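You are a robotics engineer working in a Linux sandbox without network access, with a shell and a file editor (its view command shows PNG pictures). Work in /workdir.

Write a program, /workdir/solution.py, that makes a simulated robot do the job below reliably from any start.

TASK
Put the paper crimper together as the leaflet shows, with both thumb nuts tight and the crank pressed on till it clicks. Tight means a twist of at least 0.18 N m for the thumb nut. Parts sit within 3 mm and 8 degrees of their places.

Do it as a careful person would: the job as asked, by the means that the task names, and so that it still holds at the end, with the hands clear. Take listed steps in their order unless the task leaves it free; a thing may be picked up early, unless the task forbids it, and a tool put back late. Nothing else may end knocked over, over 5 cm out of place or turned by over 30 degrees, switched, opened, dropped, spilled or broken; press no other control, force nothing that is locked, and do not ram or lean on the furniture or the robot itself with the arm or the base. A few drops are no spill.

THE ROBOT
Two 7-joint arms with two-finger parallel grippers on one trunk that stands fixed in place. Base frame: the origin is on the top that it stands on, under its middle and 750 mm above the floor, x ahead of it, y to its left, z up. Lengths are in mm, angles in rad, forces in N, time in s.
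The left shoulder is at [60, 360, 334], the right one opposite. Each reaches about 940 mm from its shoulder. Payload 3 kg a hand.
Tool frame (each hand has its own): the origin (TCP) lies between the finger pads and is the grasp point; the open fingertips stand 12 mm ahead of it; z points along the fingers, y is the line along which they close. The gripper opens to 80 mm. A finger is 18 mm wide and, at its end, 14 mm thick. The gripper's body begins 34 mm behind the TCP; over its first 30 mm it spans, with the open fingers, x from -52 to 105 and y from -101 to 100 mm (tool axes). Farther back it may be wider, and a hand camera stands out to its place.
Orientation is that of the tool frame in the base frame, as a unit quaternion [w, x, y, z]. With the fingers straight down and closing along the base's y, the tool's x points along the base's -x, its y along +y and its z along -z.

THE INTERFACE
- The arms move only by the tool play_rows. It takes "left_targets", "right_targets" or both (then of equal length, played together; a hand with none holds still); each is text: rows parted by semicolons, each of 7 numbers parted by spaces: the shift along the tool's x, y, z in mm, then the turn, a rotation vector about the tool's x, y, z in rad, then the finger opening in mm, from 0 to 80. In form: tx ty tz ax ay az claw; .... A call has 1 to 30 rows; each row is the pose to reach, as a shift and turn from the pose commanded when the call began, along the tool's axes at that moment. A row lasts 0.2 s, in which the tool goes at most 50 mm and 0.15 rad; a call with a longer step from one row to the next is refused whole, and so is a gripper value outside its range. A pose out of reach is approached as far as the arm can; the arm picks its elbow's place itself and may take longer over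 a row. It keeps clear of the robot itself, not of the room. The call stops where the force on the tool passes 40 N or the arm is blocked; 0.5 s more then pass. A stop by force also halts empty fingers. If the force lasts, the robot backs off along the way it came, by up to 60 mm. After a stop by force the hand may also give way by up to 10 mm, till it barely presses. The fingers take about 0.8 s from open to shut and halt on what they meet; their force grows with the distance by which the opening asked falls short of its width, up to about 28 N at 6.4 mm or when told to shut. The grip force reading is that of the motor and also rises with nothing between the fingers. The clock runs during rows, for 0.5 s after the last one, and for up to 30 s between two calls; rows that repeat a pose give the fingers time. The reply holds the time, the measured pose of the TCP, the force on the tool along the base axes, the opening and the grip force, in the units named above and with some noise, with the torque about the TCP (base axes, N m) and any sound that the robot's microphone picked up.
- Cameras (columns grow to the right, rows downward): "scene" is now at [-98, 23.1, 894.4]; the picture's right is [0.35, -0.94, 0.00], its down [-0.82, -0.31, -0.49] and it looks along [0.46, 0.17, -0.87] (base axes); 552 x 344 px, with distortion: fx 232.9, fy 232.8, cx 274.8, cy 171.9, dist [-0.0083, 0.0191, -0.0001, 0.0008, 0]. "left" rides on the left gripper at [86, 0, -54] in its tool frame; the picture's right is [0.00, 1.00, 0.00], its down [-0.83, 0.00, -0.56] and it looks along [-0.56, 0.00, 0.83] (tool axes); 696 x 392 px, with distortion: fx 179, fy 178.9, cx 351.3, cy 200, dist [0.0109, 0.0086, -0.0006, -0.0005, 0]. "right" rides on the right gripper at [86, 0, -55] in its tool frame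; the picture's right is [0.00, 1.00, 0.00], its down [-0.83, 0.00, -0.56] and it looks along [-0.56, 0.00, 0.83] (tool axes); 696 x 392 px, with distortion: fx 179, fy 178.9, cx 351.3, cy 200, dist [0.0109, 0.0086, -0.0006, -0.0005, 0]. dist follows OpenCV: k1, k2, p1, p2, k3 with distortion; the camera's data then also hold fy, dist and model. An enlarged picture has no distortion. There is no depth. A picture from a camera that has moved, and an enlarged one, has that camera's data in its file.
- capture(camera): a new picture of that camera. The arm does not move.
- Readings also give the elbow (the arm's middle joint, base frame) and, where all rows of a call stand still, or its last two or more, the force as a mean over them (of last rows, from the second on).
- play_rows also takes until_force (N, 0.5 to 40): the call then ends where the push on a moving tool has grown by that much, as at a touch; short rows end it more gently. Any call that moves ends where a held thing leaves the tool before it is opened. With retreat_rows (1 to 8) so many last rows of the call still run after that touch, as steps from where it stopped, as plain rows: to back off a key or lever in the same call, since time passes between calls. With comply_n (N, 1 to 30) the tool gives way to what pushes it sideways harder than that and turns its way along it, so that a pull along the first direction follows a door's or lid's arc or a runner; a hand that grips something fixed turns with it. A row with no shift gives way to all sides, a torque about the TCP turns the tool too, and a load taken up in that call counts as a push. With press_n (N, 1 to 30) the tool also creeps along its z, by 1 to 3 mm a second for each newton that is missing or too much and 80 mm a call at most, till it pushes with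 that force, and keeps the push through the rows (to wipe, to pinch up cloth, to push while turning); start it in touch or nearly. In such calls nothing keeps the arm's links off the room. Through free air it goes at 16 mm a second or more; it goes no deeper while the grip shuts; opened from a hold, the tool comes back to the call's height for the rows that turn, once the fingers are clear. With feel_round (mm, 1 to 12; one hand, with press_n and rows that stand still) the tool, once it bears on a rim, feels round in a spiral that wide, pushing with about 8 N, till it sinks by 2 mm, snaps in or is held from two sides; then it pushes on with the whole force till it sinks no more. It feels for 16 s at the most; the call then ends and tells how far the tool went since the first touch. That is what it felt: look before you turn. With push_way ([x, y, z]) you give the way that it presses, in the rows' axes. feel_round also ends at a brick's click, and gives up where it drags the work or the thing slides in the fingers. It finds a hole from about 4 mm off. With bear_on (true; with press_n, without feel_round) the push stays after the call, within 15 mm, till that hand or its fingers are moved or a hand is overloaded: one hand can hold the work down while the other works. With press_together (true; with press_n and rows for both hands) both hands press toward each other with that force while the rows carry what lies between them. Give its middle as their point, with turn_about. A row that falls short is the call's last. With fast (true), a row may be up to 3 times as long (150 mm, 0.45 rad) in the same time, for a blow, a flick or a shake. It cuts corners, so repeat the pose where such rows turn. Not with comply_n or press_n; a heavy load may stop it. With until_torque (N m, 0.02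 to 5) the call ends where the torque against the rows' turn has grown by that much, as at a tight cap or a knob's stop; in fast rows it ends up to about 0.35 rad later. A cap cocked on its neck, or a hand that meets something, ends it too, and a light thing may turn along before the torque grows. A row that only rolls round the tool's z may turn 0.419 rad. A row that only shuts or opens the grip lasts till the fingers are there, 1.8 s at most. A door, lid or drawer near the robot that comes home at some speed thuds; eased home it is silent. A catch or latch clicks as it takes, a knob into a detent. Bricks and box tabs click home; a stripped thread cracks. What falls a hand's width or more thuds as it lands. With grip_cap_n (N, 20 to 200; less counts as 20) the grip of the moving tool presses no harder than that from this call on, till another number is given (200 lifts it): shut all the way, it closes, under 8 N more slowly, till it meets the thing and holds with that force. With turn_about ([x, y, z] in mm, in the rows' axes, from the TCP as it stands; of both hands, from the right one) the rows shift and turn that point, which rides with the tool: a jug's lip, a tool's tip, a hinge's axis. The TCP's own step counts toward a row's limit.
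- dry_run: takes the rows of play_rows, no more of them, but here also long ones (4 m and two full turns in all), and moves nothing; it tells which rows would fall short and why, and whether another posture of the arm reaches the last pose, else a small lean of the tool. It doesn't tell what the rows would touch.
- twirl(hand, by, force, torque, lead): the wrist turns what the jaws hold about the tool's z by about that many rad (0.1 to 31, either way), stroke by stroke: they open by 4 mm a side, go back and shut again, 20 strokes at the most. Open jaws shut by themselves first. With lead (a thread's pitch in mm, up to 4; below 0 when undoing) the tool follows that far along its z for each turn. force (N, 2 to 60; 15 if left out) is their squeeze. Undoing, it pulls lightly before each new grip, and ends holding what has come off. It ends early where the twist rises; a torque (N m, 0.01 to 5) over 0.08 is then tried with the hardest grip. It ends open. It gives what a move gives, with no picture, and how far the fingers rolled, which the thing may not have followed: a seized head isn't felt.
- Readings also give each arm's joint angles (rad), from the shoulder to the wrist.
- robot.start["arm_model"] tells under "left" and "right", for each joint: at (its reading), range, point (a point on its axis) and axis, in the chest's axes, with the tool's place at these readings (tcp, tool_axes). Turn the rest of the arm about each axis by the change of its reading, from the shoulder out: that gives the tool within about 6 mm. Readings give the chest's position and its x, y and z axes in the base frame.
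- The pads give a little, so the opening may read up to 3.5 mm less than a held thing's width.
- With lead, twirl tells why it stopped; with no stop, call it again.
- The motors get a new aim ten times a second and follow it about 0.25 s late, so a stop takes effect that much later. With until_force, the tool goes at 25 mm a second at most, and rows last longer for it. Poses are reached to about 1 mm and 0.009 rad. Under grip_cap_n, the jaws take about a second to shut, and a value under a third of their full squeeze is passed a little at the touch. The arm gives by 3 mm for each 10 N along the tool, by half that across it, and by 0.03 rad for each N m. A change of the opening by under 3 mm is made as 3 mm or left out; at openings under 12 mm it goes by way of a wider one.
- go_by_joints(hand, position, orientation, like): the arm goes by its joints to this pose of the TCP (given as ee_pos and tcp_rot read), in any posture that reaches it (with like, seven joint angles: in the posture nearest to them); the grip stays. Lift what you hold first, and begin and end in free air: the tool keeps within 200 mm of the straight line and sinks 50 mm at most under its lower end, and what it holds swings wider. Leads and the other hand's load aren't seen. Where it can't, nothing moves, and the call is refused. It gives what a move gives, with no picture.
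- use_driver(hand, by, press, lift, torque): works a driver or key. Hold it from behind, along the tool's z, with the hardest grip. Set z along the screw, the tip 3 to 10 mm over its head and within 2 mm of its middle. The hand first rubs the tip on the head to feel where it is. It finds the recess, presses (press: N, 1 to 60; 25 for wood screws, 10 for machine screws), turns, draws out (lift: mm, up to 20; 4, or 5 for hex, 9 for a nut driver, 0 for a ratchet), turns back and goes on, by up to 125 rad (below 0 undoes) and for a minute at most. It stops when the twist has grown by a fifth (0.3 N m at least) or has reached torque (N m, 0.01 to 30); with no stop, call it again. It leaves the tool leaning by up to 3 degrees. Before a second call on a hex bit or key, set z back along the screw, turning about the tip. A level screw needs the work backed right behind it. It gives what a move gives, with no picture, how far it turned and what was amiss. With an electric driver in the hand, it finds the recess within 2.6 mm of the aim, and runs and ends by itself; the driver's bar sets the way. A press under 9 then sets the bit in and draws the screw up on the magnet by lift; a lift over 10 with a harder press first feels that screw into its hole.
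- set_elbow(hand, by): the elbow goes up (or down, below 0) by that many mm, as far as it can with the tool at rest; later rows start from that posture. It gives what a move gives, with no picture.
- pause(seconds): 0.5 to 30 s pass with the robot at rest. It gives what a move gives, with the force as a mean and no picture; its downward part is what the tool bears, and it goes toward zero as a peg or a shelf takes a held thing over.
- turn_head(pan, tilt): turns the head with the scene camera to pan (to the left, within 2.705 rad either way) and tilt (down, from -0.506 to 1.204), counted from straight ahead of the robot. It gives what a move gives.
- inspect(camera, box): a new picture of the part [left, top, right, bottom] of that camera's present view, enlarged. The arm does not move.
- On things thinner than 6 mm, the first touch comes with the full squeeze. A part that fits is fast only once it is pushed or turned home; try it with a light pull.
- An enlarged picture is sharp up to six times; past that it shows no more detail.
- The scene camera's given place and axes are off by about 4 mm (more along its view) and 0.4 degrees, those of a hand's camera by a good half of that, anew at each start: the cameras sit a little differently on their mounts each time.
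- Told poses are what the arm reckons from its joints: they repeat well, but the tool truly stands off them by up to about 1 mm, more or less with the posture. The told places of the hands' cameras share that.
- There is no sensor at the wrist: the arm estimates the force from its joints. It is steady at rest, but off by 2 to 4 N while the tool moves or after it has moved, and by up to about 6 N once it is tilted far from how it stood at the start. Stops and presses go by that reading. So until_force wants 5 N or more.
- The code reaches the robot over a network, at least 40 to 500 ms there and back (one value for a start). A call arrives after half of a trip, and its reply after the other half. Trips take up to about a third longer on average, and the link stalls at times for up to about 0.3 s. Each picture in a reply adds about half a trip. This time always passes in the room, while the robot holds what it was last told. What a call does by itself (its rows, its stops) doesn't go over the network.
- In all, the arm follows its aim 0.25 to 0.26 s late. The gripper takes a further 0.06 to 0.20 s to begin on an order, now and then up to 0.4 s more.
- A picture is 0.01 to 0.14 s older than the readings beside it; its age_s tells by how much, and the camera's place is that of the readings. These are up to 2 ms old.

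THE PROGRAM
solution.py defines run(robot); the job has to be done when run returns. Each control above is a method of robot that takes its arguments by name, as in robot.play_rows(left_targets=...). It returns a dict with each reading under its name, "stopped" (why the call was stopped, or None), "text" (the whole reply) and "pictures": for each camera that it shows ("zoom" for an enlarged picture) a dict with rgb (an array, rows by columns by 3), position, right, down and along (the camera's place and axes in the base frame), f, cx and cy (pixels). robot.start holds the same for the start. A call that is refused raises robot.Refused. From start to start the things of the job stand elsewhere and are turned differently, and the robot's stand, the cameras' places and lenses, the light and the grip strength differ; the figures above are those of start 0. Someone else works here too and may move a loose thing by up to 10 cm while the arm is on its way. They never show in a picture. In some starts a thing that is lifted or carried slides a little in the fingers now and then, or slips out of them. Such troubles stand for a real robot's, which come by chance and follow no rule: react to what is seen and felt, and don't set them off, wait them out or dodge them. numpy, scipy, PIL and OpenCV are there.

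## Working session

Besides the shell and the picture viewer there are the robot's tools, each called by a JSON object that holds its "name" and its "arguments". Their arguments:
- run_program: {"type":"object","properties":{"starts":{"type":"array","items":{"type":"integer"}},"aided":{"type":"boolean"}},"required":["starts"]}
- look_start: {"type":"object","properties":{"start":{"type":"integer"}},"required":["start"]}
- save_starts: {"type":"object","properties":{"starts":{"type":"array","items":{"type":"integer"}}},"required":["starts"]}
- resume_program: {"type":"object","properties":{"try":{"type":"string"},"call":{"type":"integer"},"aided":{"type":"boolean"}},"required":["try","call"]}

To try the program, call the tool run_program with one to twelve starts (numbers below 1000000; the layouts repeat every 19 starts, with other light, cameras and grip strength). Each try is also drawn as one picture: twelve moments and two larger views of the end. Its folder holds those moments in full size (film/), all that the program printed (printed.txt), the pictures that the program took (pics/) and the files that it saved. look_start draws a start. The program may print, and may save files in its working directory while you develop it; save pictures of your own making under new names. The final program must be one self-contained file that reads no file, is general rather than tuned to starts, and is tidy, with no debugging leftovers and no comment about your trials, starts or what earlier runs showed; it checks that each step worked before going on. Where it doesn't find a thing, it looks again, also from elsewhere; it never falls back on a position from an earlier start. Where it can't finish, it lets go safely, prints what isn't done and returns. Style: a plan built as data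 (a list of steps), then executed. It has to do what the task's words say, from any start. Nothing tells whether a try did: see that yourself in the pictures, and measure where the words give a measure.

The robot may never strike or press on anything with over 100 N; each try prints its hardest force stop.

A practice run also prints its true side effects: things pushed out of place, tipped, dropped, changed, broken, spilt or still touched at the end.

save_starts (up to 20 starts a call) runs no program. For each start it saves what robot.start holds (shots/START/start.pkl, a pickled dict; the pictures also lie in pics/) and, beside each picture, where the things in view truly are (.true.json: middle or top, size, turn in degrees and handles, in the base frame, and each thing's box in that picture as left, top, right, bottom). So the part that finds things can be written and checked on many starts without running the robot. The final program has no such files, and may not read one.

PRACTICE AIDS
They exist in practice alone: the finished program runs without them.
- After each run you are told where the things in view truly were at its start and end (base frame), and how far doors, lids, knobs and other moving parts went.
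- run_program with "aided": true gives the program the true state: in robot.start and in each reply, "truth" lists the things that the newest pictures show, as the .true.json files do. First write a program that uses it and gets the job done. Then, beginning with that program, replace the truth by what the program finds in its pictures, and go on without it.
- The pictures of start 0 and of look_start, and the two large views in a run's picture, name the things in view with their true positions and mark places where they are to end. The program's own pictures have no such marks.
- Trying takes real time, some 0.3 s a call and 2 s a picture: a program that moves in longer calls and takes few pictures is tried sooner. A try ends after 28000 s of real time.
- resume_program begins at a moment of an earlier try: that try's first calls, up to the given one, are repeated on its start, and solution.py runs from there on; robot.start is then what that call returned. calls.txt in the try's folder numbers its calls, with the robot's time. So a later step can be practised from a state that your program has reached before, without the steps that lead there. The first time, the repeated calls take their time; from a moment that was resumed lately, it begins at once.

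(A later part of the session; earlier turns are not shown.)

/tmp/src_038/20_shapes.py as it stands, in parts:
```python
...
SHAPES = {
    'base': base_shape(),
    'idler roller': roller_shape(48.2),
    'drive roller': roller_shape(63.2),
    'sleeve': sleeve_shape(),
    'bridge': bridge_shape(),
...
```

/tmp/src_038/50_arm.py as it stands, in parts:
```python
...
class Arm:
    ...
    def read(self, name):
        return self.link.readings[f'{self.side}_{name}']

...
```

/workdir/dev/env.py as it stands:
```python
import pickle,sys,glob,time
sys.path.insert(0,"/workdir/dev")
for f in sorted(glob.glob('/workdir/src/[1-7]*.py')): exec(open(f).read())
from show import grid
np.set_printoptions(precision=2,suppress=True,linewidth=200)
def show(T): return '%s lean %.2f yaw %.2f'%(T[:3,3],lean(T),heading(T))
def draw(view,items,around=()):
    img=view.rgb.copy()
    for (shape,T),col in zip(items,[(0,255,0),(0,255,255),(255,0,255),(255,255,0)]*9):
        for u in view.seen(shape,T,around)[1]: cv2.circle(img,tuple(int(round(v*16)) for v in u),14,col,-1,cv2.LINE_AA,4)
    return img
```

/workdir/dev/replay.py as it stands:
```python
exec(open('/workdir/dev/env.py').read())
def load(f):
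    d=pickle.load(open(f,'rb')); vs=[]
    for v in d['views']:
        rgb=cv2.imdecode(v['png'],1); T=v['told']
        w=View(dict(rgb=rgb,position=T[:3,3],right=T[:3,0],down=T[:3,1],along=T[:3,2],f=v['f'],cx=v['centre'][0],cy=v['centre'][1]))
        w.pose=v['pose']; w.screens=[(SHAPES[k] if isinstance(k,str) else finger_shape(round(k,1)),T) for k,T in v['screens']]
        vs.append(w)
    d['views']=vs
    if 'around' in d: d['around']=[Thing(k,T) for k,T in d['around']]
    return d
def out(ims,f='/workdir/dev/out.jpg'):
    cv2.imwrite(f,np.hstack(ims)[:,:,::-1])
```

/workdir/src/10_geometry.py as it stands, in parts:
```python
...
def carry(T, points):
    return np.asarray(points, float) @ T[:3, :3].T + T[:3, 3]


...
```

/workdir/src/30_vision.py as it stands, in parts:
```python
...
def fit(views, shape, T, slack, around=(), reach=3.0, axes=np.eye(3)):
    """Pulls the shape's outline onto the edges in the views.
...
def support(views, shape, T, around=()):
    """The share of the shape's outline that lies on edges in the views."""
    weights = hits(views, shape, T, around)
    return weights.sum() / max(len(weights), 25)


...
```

```bash
cd /workdir && python3 -c "
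import cv2,numpy as np
R='runs/040_start13/'
ims=[cv2.imread(R+f+'_drive_roller.jpg') for f in ('o022','o024','o026','o030')]
cv2.imwrite('dev/out.jpg',np.vstack(ims))"; cat > dev/t47.py <<'EOF'
exec(open('/workdir/dev/replay.py').read())
d=load('/workdir/runs/040_start13/o022_drive_roller.pkl'); S=SHAPES['drive roller']
for r in [np.eye(4)]+d['rivals']:
    T=d['before']@r; F=fit(d['views'],S,T,[6,6,2,6,6,10],d['around'],5)
    print(carry(T,[0,0,18]).round(),T[:3,2].round(2),'->',carry(F,[0,0,18]).round(),F[:3,2].round(2),'%.2f'%support(d['views'],S,F,d['around']))
EOF
python3 dev/t47.py
```

```text
[343. -53.  23.] [1.   0.01 0.05] -> [344. -52.  23.] [ 1.   -0.    0.06] 0.24
[343. -52.  23.] [ 1. -0.  0.] -> [343. -52.  24.] [ 1.   -0.01  0.04] 0.25
[343. -52.  23.] [-1.  0.  0.] -> [343. -52.  24.] [-1.    0.03 -0.02] 0.28
[340. -53.  30.] [ 0.8 -0.  -0.6] -> [341. -53.  29.] [ 0.81  0.04 -0.58] 0.26
[343. -53.  23.] [-0.94  0.34  0.  ] -> [343. -53.  23.] [-0.93  0.37  0.01] 0.20
[342. -53.  23.] [ 0.94 -0.34  0.  ] -> [342. -53.  23.] [ 0.93 -0.37  0.01] 0.17
[342. -51.  30.] [-0.8  0.  -0.6] -> [342. -51.  29.] [-0.8   0.01 -0.59] 0.22
[343. -52.  23.] [0.94 0.34 0.  ] -> [343. -51.  23.] [0.95 0.3  0.04] 0.18
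[343. -53.  23.] [-0.94 -0.34  0.  ] -> [343. -53.  23.] [-0.95 -0.3  -0.01] 0.23
[343. -52.  23.] [-0.17  0.98  0.  ] -> [342. -52.  24.] [-0.15  0.99 -0.05] 0.22
[339. -53.  23.] [0.17 0.98 0.  ] -> [338. -52.  23.] [ 0.13  0.99 -0.06] 0.22
[343. -52.  23.] [ 0.17 -0.98  0.  ] -> [343. -52.  23.] [ 0.16 -0.99  0.03] 0.28
[339. -52.  23.] [-0.17 -0.98  0.  ] -> [339. -51.  24.] [-0.1  -0.99  0.04] 0.29
[338. -54.  30.] [ 0.69 -0.4  -0.6 ] -> [338. -53.  29.] [ 0.7 -0.4 -0.6] 0.18
[338. -54.  30.] [-0.69 -0.4  -0.6 ] -> [338. -53.  31.] [-0.72 -0.39 -0.57] 0.20
[339. -54.  30.] [-0.69  0.4  -0.6 ] -> [339. -55.  28.] [-0.69  0.39 -0.61] 0.18
[338. -51.  30.] [ 0.69  0.4  -0.6 ] -> [338. -52.  29.] [ 0.67  0.41 -0.62] 0.18
[339. -53.  30.] [ 0.   0.8 -0.6] -> [341. -53.  30.] [ 0.05  0.81 -0.58] 0.17
[339. -52.  30.] [-0.  -0.8 -0.6] -> [339. -54.  27.] [ 0.08 -0.83 -0.55] 0.19
```

View /workdir/dev/out.jpg

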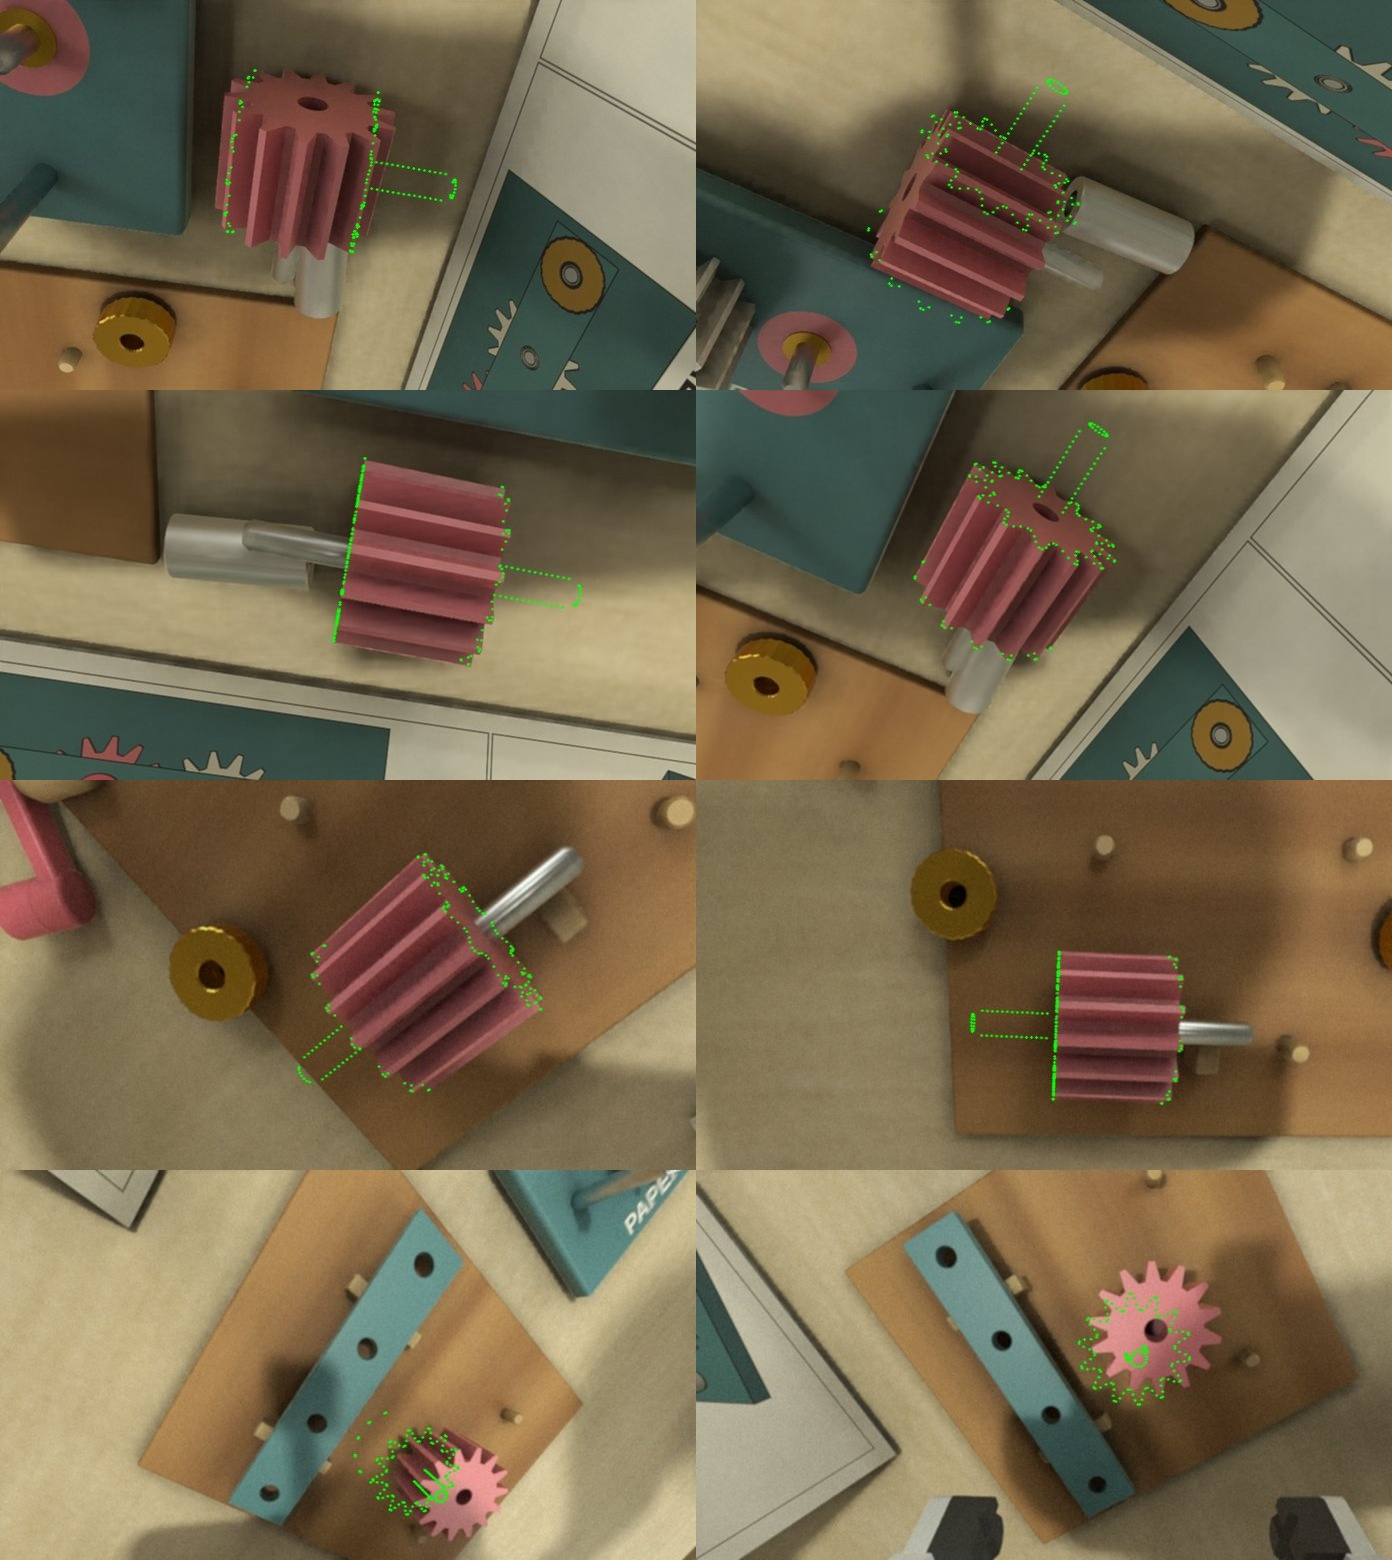

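```bash
cd /workdir && grep -h "" /dev/null; for r in runs/0[34]*; do grep "LOCATE o[0-9]*_\(drive\|idler\)_roller" $r/trace.txt 2>/dev/null | awk -v r=${r#runs/} '{for(i=1;i<=NF;i++) if($i=="tilt") t=$(i+1); if (t>20) print r, $0}'; done | cut -c1-215; cat dev/t28.py
```

```text
032_start26  LOCATE o014_drive_roller False [409.72 435.25  23.44] lean 90.0 yaw -148.4 moved [0. 0. 0.] sup 0.30 mid [393.1 462.1  23.5] TRUE [396.0, 463.0, 24.0] yaw 32.0 tilt 90  0.8s
032_start26  LOCATE o016_drive_roller False [409.86 435.32  23.5 ] lean 90.0 yaw -147.9 moved [0. 0. 0.] sup 0.30 mid [393.1 462.1  23.5] TRUE [396.0, 463.0, 24.0] yaw 32.0 tilt 90  0.8s
032_start26  LOCATE o018_drive_roller False [409.99 435.41  23.52] lean 90.1 yaw -147.5 moved [0. 0. 0.] sup 0.24 mid [393.2 462.2  23.5] TRUE [396.0, 463.0, 24.0] yaw 32.0 tilt 90  0.8s
037_start15  LOCATE o007_idler_roller True [370.9   52.43  42.01] lean 151.7 yaw -4.0 moved [-7.42 -0.53 19.84] sup 0.73 mid [359.5  52.   20.8] TRUE [365.0, 52.0, 32.0] yaw -4.0 tilt 28 onbase [-12.34  68.94  42.75
040_start13  LOCATE o022_drive_roller False [325.37 -52.62  21.9 ] lean 87.2 yaw 80.2 moved [0. 0. 0.] sup 0.22 mid [356.9 -52.4  23.5] TRUE [343.0, -65.0, 24.0] yaw 178.0 tilt 90 onbase [42.09 59.93 22.29] lean 87.
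040_start13  LOCATE o024_drive_roller True [342.2  -69.51  22.79] lean 90.3 yaw 179.0 moved [ 16.8  -17.48   0.86] sup 0.58 mid [343.2 -37.9  22.6] TRUE [343.0, -65.0, 24.0] yaw 178.0 tilt 90 onbase [58.87 76.84 23.
040_start13  LOCATE o026_drive_roller True [ 320.69 -230.     28.62] lean 89.4 yaw 177.6 moved [-0.2  -1.11 -0.66] sup 0.51 mid [ 319.3 -261.6   29. ] TRUE [320.0, -234.0, 30.0] yaw -2.0 tilt 90  10.0s
040_start13  LOCATE o030_drive_roller False [260.77 206.56   6.21] lean 3.6 yaw 12.3 moved [0. 0. 0.] sup 0.08 mid [258.9 205.8  37.7] TRUE [246.0, 201.0, 38.0] yaw -65.0 tilt 180  8.6s
040_start13  LOCATE o032_drive_roller False [260.7  206.58   6.21] lean 3.5 yaw 12.3 moved [0. 0. 0.] sup 0.07 mid [258.9 205.8  37.7] TRUE [246.0, 201.0, 38.0] yaw -65.0 tilt 180  9.5s
# replay recorded close looks: t28.py pattern [perturb-degrees] [part k n]
exec(open('dev/replay.py').read())
import re,collections,os
pat=sys.argv[1]; deg=float(sys.argv[2]); k,n=map(int,sys.argv[3:5]) if len(sys.argv)>3 else (0,1)
rng=np.random.default_rng(5); R=collections.defaultdict(list); i=0
for f in sorted(glob.glob('runs/0[3-9][0-9]_*/trace.txt')):
    for l in open(f):
        m=re.match(r' LOCATE (o\d+_(\w+)) (True|False) .* sup ([\d.]+) mid \[(.*?)\] TRUE \[(.*?)\] yaw (\S+) tilt (\S+)\s+(onbase)?',l)
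        if not m or m.group(2)=='base' or not re.search(pat,f+m.group(1)+('*' if m.group(9) else '')): continue
        i+=1
        if i%n!=k: continue
        d=load(os.path.dirname(f)+'/'+m.group(1)+'.pkl'); th=Thing(d['kind'],d['before']); th.rivals=d['rivals']; th.seat=np.eye(4) if m.group(9) or any(k==d['kind'] and norm(d['before'][:2,3]-(d['around'][0].pose@S)[:2,3])<3 for k,S in d['mounted']) else None
        tr=np.array(m.group(6).split(','),float); tilt=float(m.group(8))
        if deg: th.pose=jolts(th.shape,th.pose,deg,rng,1)[0]; th.rivals=[]
        there=norm(Thing(d['kind'],d['before']).middle-tr)<25
        t0=time.time(); ok=locate(d['views'],th,d['around']); dt=time.time()-t0; s=support(d['views'],*th,d['around'])
        err=th.middle-tr; dl=abs(lean(th.pose)-tilt)
        if d['kind'] in('sleeve','bridge'): dl=min(dl,abs(180-lean(th.pose)-tilt))
        good=norm(err)<(3.2 if d['kind']!='crank' else 4.5) and dl<7
        R[d['kind']+('*' if m.group(9) else '')].append((ok,s,dt,good,there))
        if (ok and not good) or (there and not ok) or (dt>3 and not deg): print(f.split('/')[1],m.group(1),'was',m.group(3),m.group(4),'now',ok,'%.2f'%s,'err',err.round(1),'lean %.0f/%.0f'%(lean(th.pose),tilt),'there' if there else 'gone','%.1fs'%dt,flush=True)
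for kk,v in sorted(R.items()):
    v=np.array(v,float); g=v[(v[:,0]>0)&(v[:,3]>0)]
    print('%-14s n %d good %d wrong %d missed %d sup'%(kk,len(v),len(g),((v[:,0]>0)&(v[:,3]==0)).sum(),((v[:,0]==0)&(v[:,4]>0)).sum()),np.percentile(g[:,1],[0,5,50]).round(2) if len(g) else '','t %.1f'%v[:,2].mean())
```

```bash
cd /workdir && wc -l src/*.py && cat dev/build.sh && cat src/60_plan.py
```

```text
   65 src/10_geometry.py
  232 src/20_shapes.py
  157 src/30_vision.py
  277 src/40_survey.py
  228 src/50_arm.py
  362 src/60_plan.py
  689 src/70_job.py
 2010 total
#!/bin/sh
# build.sh final | build.sh [resume-state] [stop-after-step]
cd /workdir
cat src/*.py > solution.py
[ "$1" = final ] && exit 0
cat dev/trace.py >> solution.py
[ -n "$1" ] && [ "$1" != - ] && sed -i "s#^RESUME = None#RESUME = '/workdir/$1'#" solution.py
[ -n "$2" ] && sed -i "s#^STOP_AFTER = None#STOP_AFTER = $2#" solution.py
python3 -m py_compile solution.py && wc -l solution.py


# ---------------------------------------------------------------- choosing ways for the arms

Way = namedtuple('Way', 'cost index goal posture')
NO_WAY = Way(np.inf, None, None, None)
FLOOR_GAP = 1.0


def balls(points, radius):
    return np.c_[points, np.broadcast_to(radius, len(points))]


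def limb_balls(chain, postures):
    """Balls that fill the arm from the elbow to the hand, for each posture."""
    tools, joints, _ = chain.forward(postures)
    elbow, wrist = joints[:, 3], joints[:, 4]
    stem = [tools[:, :3, 3] - back * tools[:, :3, 2] for back in (140, 190, 240)]
    centres = [elbow + (wrist - elbow) * share for share in (0, 0.25, 0.5, 0.75, 1)] + stem
    radii = np.tile([70, 62, 58, 55, 62, 50, 50, 50], (len(postures), 1))
    return np.dstack([np.stack(centres, 1), radii])


def thing_balls(thing):
    if thing.kind in SLABS:
        return balls(thing.skin[thing.shape.skin[:, 2] > SLABS[thing.kind][2] + 1], 0)
    if thing.kind != 'leaflet':
        return balls(thing.skin, 0)
    # What stands behind the leaflet's line is not surveyed, so that line is kept as a wall.
    wall = [(x, 56, z) for x in span(-620, 620, 22) for z in span(0, 200, 22) if abs(x) > 210]
    return np.vstack([balls(thing.skin, 3), balls(carry(upright(thing.pose), wall), 10)])


class Room:
    """What an arm has to keep clear of: the things, the robot's columns and the parked arm."""

    def __init__(self, arm, other, things, shunned):
        self.arm, self.things, self.shunned = arm, things, shunned
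        foot = other.chain.points[0] * [1, 1, 0]
        heights = span(0, 620, 25)
        column = balls(foot + np.outer(heights, UP), np.interp(heights, (200, 350), (100, 114)))
        self.own_column = column[heights < 334] * [1, -1, 1, 1]
        self.balls = np.vstack([balls(np.outer(span(0, 850, 30), UP), 65), column,
                                limb_balls(other.chain, PARKED[None])[0] + [0, 0, 0, 30],
                                *map(thing_balls, things)])

    def floor_gap(self, points):
        low = points[points[:, 2] < points[:, 2].min() + PLATE_TOP]
        return (low[:, 2] - floor_height(self.things, low, grow=1.5)).min()

    def bulk_gap(self, shape, T):
        """The least distance from a shape's boxes and rods to anything but the floor."""
        every = np.vstack([self.balls, self.own_column])
        near = every[norm(every[:, :3] - carry(T, shape.middle), axis=1) - every[:, 3]
                     < shape.radius + 20]
        local, gap = carry(inv(T), near[:, :3]), 20.0
        beyond = [np.maximum(box[0::2] - local, local - box[1::2]) for box in shape.boxes]
        beyond += [np.c_[norm(local[:, :2] - (x, y), axis=1) - radius,
                         np.maximum(foot - local[:, 2], local[:, 2] - top)]
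                   for x, y, radius, foot, top in shape.rods]
        for out in beyond:
            distance = norm(np.maximum(out, 0), axis=1) + np.minimum(out.max(1), 0) - near[:, 3]
            gap = distance.min(initial=gap)
        return gap

    def hand_gap(self, T, opening):
        hand = hand_shape(round(opening))
        if self.floor_gap(carry(T, hand.skin)) < FLOOR_GAP - 0.1:
            return -1.0
        return self.bulk_gap(hand, T)

    def crowding(self, points):
        """By how many mm things stand too near each point to leave room for a hand."""
        every = np.vstack([self.balls, self.own_column])
        every = every[every[:, 2] - every[:, 3] < 150]
        wanted = every[:, 3] + np.where(every[:, 2] + every[:, 3] > 50, 110, 60)
        return (wanted - cdist(points[:, :2], every[:, :2])).max(1)

    def fits(self, shape, T):
        """Whether a thing could lie there, if only just."""
        return self.bulk_gap(shape, T) > -1 and self.floor_gap(carry(T, shape.skin)) > -4

    def load_gap(self, T):
        if not self.arm.load:
            return 20.0
        shape, place = self.arm.load.shape, T @ self.arm.hold
        return min(self.bulk_gap(shape, place), self.floor_gap(carry(place, shape.skin)))

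    def limb_gap(self, posture):
        limb = limb_balls(self.arm.chain, posture[None])[0]
        gaps = cdist(limb[:, :3], self.balls[:, :3]) - limb[:, 3:] - self.balls[:, 3]
        return min(gaps.min(), (limb[:, 2] - limb[:, 3]).min())

    def gaps_along(self, postures, opening):
        """The clearances while the joints turn steadily from posture to posture."""
        steps = np.vstack([np.linspace(a, b, int(np.abs(b - a).max() / 0.08) + 2)
                           for a, b in zip(postures, postures[1:])])
        for T, posture in zip(self.arm.chain.forward(steps)[0], steps):
            yield min(self.hand_gap(T, opening), self.load_gap(T), self.limb_gap(posture))

    def route(self, start, end, opening):
        """The postures to pass on the shortest clear route from one to another, or None."""
        between = np.linspace(start, end, 6)
        lifted = self.arm.chain.forward(between)[0]
        lifted[:, :3, 3] = np.clip(lifted[:, :3, 3] + 60 * UP, [250, -330, 220], [300, 330, 420])
        stops = np.array([(up, folded(q[0], q[6]))
                          for q, up in zip(between, self.arm.chain.solve(lifted, between, 14)[0])])
        early, late = np.vstack(stops[:3]), np.vstack(stops[3:])
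        routes = [[], *([q] for q in (*early, *late)), *product(early, late)]
        routes.sort(key=lambda vias: np.abs(np.diff([start, *vias, end], axis=0)).max(1).sum()
                    + 0.4 * len(vias))
        at_ends = min(min(self.gaps_along([q, q], opening)) for q in (start, end))
        for need in (min(15, at_ends - 1), min(5, at_ends - 3)):
            for vias in routes:
                if all(gap >= need for gap in self.gaps_along([start, *vias, end], opening)):
                    return vias
        return None

    def postures(self, paths, seeds):
        """For each path and seed: the postures along it and their room to the joints' ends."""
        chain, count = self.arm.chain, len(seeds)
        q, postures, rooms = np.tile(seeds, (len(paths), 1)), [], []
        for goals in np.repeat(paths, count, 0).swapaxes(0, 1):
            q, room = chain.solve(goals, q, 14 if postures else 36)
            postures.append(q)
            rooms.append(room)
        return (np.stack(postures, 1).reshape(len(paths), count, -1, 7),
                np.min(rooms, 0).reshape(len(paths), count))

    def best(self, paths, opening, costs=0.0, seeds=None):
        """The easiest of the paths. Each lists tool poses, from the innermost to its entry."""
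        paths = np.array(paths)
        gaps = np.array([self.path_gap(path, opening) for path in paths])
        costs = costs + 0.25 * np.maximum(8 - gaps, 0) + [self.shuns(path[-1]) for path in paths]
        kept = np.flatnonzero(gaps > 0.7)
        if not len(kept):
            return NO_WAY
        if seeds is None:
            out = paths[kept[0], 0, :3, 3] - self.arm.chain.points[0]
            swing = np.arctan2(out[1], out[0]) * self.arm.chain.axes[0, 2]
            seeds = [[swing, 0, 0, 2.2, twisted, 1, roll]
                     for twisted in (0, -1.5, 1.5) for roll in (-2.6, -0.8, 1)]
        postures, rooms = self.postures(paths[kept], seeds)
        entry = postures[:, :, -1]
        costs = (costs[kept, None] + 2.5 * np.maximum(1 - rooms, 0)
                 + np.abs(entry) @ [0, 0, 0.2, 0, 0.1, 0, 0]
                 + 0.04 * np.abs(entry - self.arm.posture).max(2))
        costs[rooms < 0.15] = np.inf
        best = NO_WAY
        for at in zip(*np.unravel_index(costs.argsort(None), costs.shape)):
            if costs[at] >= best.cost:
                break
            gap = min(map(self.limb_gap, postures[at]))
            cost = costs[at] + 0.05 * max(25 - gap, 0)
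            if gap > 3 and cost < best.cost:
                best = Way(cost, kept[at[0]], paths[kept[at[0]], -1], entry[at])
        return best

    def path_gap(self, path, opening):
        gap = self.load_gap(path[-1])
        for T in path:
            gap = gap if gap <= 0 else min(gap, self.hand_gap(T, opening))
        return gap

    def shuns(self, goal):
        """How much a goal is like one that the arm has failed to reach."""
        misses = [inv(T) @ goal for side, T in self.shunned if side == self.arm.side]
        return sum(5 if norm(untwist(miss)[3:]) < 0.35 else 1.5 for miss in misses
                   if norm(carry(miss, [0, 0, -200]) + [0, 0, 200]) < 35)

    def over_floor(self, T, opening, most):
        """The tool pose, raised a little if its fingers would touch the floor."""
        lack = FLOOR_GAP - self.floor_gap(carry(T, hand_shape(round(opening)).skin))
        return shift(z=np.clip(lack, 0, most)) @ T


# ---------------------------------------------------------------- how the parts are held and seated

Grip = namedtuple('Grip', 'tool width cost cant spare', defaults=(0, 3.5))
Grip.__doc__ = """The tool's pose in the part's frame, and the part's width between the fingers.

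With a `cant` the hand comes leaning toward one finger, and the part rights itself between the pads.
The grip still holds when the floor keeps the fingers `spare` mm higher.
"""
Part = namedtuple('Part', 'turns spins grips tilts contact guided seat home phase')
Part.__doc__ = """How a kind of part is handled; the heights are those of its foot over the table.

`turns` leave it looking the same, and it may go on turned by any of `spins`. It can be put down on
the table at any of the `tilts`. Coming down on the base, it may first touch at `contact`, can be
let go from `guided` on, and is at rest at `seat`; it counts as placed under `home`. Its x axis
then points `phase` degrees from the base's.
"""


def spins(step):
    return [turn('z', angle) for angle in np.arange(0, 359, step)]


def either_way_up(turns, height):
    return turns + [shift(z=height) @ turn('x', 180) @ T for T in turns]


def grip(point, width, pitch=0, depth=0.0, azimuth=0.0, cant=0, cost=0.0):
    """The tool aims at a point of the part, and its TCP stops `depth` short of it."""
    return Grip(downward(point, azimuth, pitch) @ shift(z=-depth), width,
                cost + (abs(pitch) / 25) ** 0.5 + abs(cant) / 10, cant)


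def floor_depth(slant, radius):
    """How short the TCP must stop of a lying cylinder's axis for the fingers to clear the floor."""
    slant = np.radians(slant)
    return max(PAD_TIP + PAD_HALF * np.tan(slant) - (radius - FLOOR_GAP - 0.3) / np.cos(slant), 0)


def side_grip(point, radius, pitch, azimuth=0.0, cost=0.0):
    """Across a cylinder that lies on its side."""
    return grip(point, 2 * radius, pitch, floor_depth(90 - abs(pitch), radius), azimuth, cost=cost)


def flat_grips(point, width, radius, ups, closings):
    """On two flat faces of a part that lies with one of `ups` up: good for moving it elsewhere."""
    return [Grip(pose(point) @ up @ downward((0, 0, 0), closing, slant)
                 @ shift(z=-floor_depth(abs(slant), radius)),
                 width, cost=1.5 + abs(slant) / 40, spare=7.5)
            for up, closing, slant in product(ups, closings, (0, 25, -15))]


def crank_grips(pitch, azimuth):
    """On the knob and on the hub of a crank that lies flat; one finger just clears its arm."""
    slant = np.radians(90 - abs(pitch))
    beyond = PAD_TIP - floor_depth(90 - abs(pitch), 8)
    knob = 28 + beyond * np.sin(slant) + PAD_HALF * np.cos(slant)
    hub = 17.7 - 5.3 * np.tan(slant) - PAD_HALF / np.cos(slant)
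    return [side_grip((KNOB_X, 0, knob), 8, pitch, azimuth),
            side_grip((0, 0, hub), 9, pitch, azimuth, cost=0.3)]


def upside_down_grip(height, width, slant):
    """With the pads' lowest corners on a part that lies on its head, to turn it onto its rim."""
    tool = downward((0, 0, height - FLOOR_GAP), 0, 180 + slant)
    return Grip(tool @ shift(x=np.sign(slant) * PAD_HALF, z=-PAD_TIP), width, 3 if slant else 5)


SIDE_PITCHES = (65, 78, 90, -45, -60, -75)
ON_TEETH, BETWEEN_TEETH = 90, 90 + TOOTH / 2
FLAT = [turn('x', 90), turn('x', -90)]
ROLLER_GRIPS = ([grip((0, 0, 33), 46, p, min(1 + abs(p) / 5, 6), BETWEEN_TEETH, cant)
                 for p in (0, 18, -18, 27, -27, -36) for cant in (0, 10, -10)]
                + [grip((0, 0, 27), 48, p, 6, ON_TEETH, cost=0.3)
                   for p in (-33, -40, -60, -110, 60, 68, 90, 125, 150)]
                + flat_grips((0, -19, 18), 36, 24, FLAT[:1], (0,)))
SLEEVE_GRIPS = ([grip((0, 0, 33 - abs(p) / 8), 18, p) for p in (0, 25, -25)]
                + [side_grip((0, 0, 27), 9, p) for p in SIDE_PITCHES]
                + flat_grips((0, 0, 19.5), 39, 9, [turn('y', 90)], [90]))
BRIDGE_GRIPS = [grip((x, 0, 4), 28, p, 10.5, cant=cant, cost=x / 30)
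                for x, p, cant in product((0, 43), (0, 15, -15), (0, 10, -10))]
NUT_GRIPS = ([grip((0, 0, 9.5), 27, p, 7.5)
              for p in (0, 18, -18, 28, -28, 40, -35, 52, *SIDE_PITCHES, 105, 120, -90, -105)]
             + [upside_down_grip(14, 27, slant) for slant in (-28, 0, 52)])
CRANK_GRIPS = ([grip((0, 0, 24), 18, azimuth=a) for a in (0, 180)]
               + [grip((KNOB_X, 0, 42), 16, p, azimuth=a, cost=1.5)
                  for p in (0, 30, -30) for a in (0, 180)]
               + [held_by for p in SIDE_PITCHES for a in (90, -90) for held_by in crank_grips(p, a)]
               + flat_grips((0, 0, 13), 26, 9, FLAT, (0, 180))
               + flat_grips((KNOB_X, 0, 33.2), 29.5, 8, FLAT, (0, 180))
               + flat_grips((16.5, 0, 22), 51, 8, FLAT, (90, -90)))

ROLLER = Part(spins(TOOTH), spins(TOOTH), ROLLER_GRIPS, (0, 90, -90), 35, 27, 16.1, 18.3, 0)
PARTS = {
    'idler roller': ROLLER,
    'drive roller': ROLLER._replace(contact=52.1, phase=TOOTH / 2),
    'sleeve': Part(either_way_up(spins(15), 39), spins(15), SLEEVE_GRIPS, (0,),
                   75, 60, 15.5, 17.7, 0),
    'bridge': Part(either_way_up(spins(180), 8), spins(180), BRIDGE_GRIPS, (0,),
                   79.3, 60, 54.5, 56.5, 0),
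    'thumb nut': Part(spins(15), spins(15), NUT_GRIPS, (0, 98, -98), 75, 72, 70.7, 72.5, 0),
    'crank': Part(spins(360), spins(TOOTH), CRANK_GRIPS, (), 79.3, 75.5, 65.3, 77, TOOTH / 2),
}
FINGER_PLAY = 7
CARRY_HEIGHT = 100


def from_above(tool):
    """Whether the fingers point downward and close about level."""
    return tool[2, 2] < -0.5 and abs(tool[2, 1]) < 0.3


def way_to_pick(room, thing, held_by):
    """The way to take a thing with a grip, the tool's pose at the grasp, and the thing's."""
    opening = held_by.width + FINGER_PLAY
    places = [thing.pose @ T for T in PARTS[thing.kind].turns]
    places = [T for T in places if from_above(T @ held_by.tool)]
    grasps = [room.over_floor(T @ held_by.tool @ turn('x', held_by.cant), opening, held_by.spare)
              for T in places]
    paths = [[T, shift(z=35) @ T, shift(z=CARRY_HEIGHT) @ T, T @ shift(z=-35), T @ shift(z=-95)]
             for T in grasps]
    raised = [(G - T @ held_by.tool)[2, 3] for G, T in zip(grasps, places)]
    way = room.best(paths, opening, 0.15 * np.array(raised)) if paths else NO_WAY
    return (way, None, None) if way is NO_WAY else (way, grasps[way.index], places[way.index])


def way_to_seat(room, kind, hold, width, seats):
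    """The way to lower a held part onto one of its seats, and the part's pose when it is let go."""
    part, opening, tool = PARTS[kind], width + FINGER_PLAY, inv(hold)
    most, best = part.guided - part.seat, (NO_WAY, None)
    for least in span(0, most, 15) if most > 15 else [0]:
        if best[0].cost < 0.04 * least + 0.5:
            break
        drops = [next((drop for drop in span(least, most, 3)
                       if room.hand_gap(shift(z=drop) @ seat @ tool, opening) > 1.5), most)
                 for seat in seats]
        releases = [shift(z=drop) @ seat for drop, seat in zip(drops, seats)]
        paths = [[T @ tool, T @ tool @ shift(z=-25),
                  *(shift(z=share * (CARRY_HEIGHT - T[2, 3])) @ T @ tool for share in (0.5, 1))]
                 for T in releases]
        way = room.best(paths, opening, 0.04 * np.array(drops))
        if way.cost < best[0].cost:
            best = way, releases[way.index]
    return best


def resting_places(room, thing, attitudes):
    """Poses of a thing on the freest level spots, for each attitude turned every way."""
    shape, rests, used = thing.shape, [], []
    spots = np.array([(x, y, 0) for x in span(170, 350, 15) for y in span(-260, 260, 15)])
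    spots[:, 2] = floor_height(room.things, spots)
    spots = spots[spots[:, 2] < PLATE_TOP]
    for spot in spots[room.crowding(spots).argsort()]:
        if len(used) == 4 or any(norm(spot - other) < 60 for other in used):
            continue
        count = len(rests)
        for R in (spin @ pose(rotation=T[:3, :3]) for T in attitudes for spin in spins(45)):
            foot = np.r_[carry(R, shape.middle)[:2], carry(R, shape.skin)[:, 2].min() - 0.5]
            T = pose(spot - foot) @ R
            floors = [floor_height(room.things, carry(T, shape.skin), grow) for grow in (-8, 8)]
            if np.ptp(floors) == 0 and room.bulk_gap(shape, T) > 5:
                rests.append(T)
        if len(rests) > count:
            used.append(spot)
    return rests


def shoves(room, thing):
    """Paths on which the shut fingers push a thing along, each with the poses that it passes."""
    tip = [*thing.middle[:2], (thing.skin[:, 2].min() + thing.middle[2]) / 2 + 3]
    for bearing, yaw, pitch in product(range(0, 360, 30), range(0, 360, 45), (0, -25, 25, 35, 45)):
        along = carry(turn('z', bearing), [1, 0, 0])
        at = room.over_floor(downward(tip, bearing + yaw, pitch) @ shift(z=-PAD_TIP), 0, 10)
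        starts = (pose(-back * along) @ at for back in span(22, 62, 5))
        start = next((T for T in starts if room.hand_gap(T, 0) > 1.5), None)
        for length in (20, 50) if start is not None else ():
            stroke = [pose(share * (length + 4) * along) @ start for share in (1, 0.5, 0)]
            yield (stroke + [shift(z=35) @ start, shift(z=CARRY_HEIGHT) @ start],
                   [pose(way * along) @ thing.pose for way in span(10, length, 10)])


def way_to_look(room, point, rolls, height=100):
    """The way to hover over a point with room for the rolls, in degrees, of the hand."""
    pitches = np.repeat([0, 20, -20], 12)
    hovers = [downward(point, 30 * k, pitch) @ shift(z=-height) for k, pitch in enumerate(pitches)]
    paths = [[T @ turn('z', roll) for roll in (*rolls[::-1], 0)] for T in hovers]
    return room.best(paths, 70, np.abs(pitches) / 20)
```

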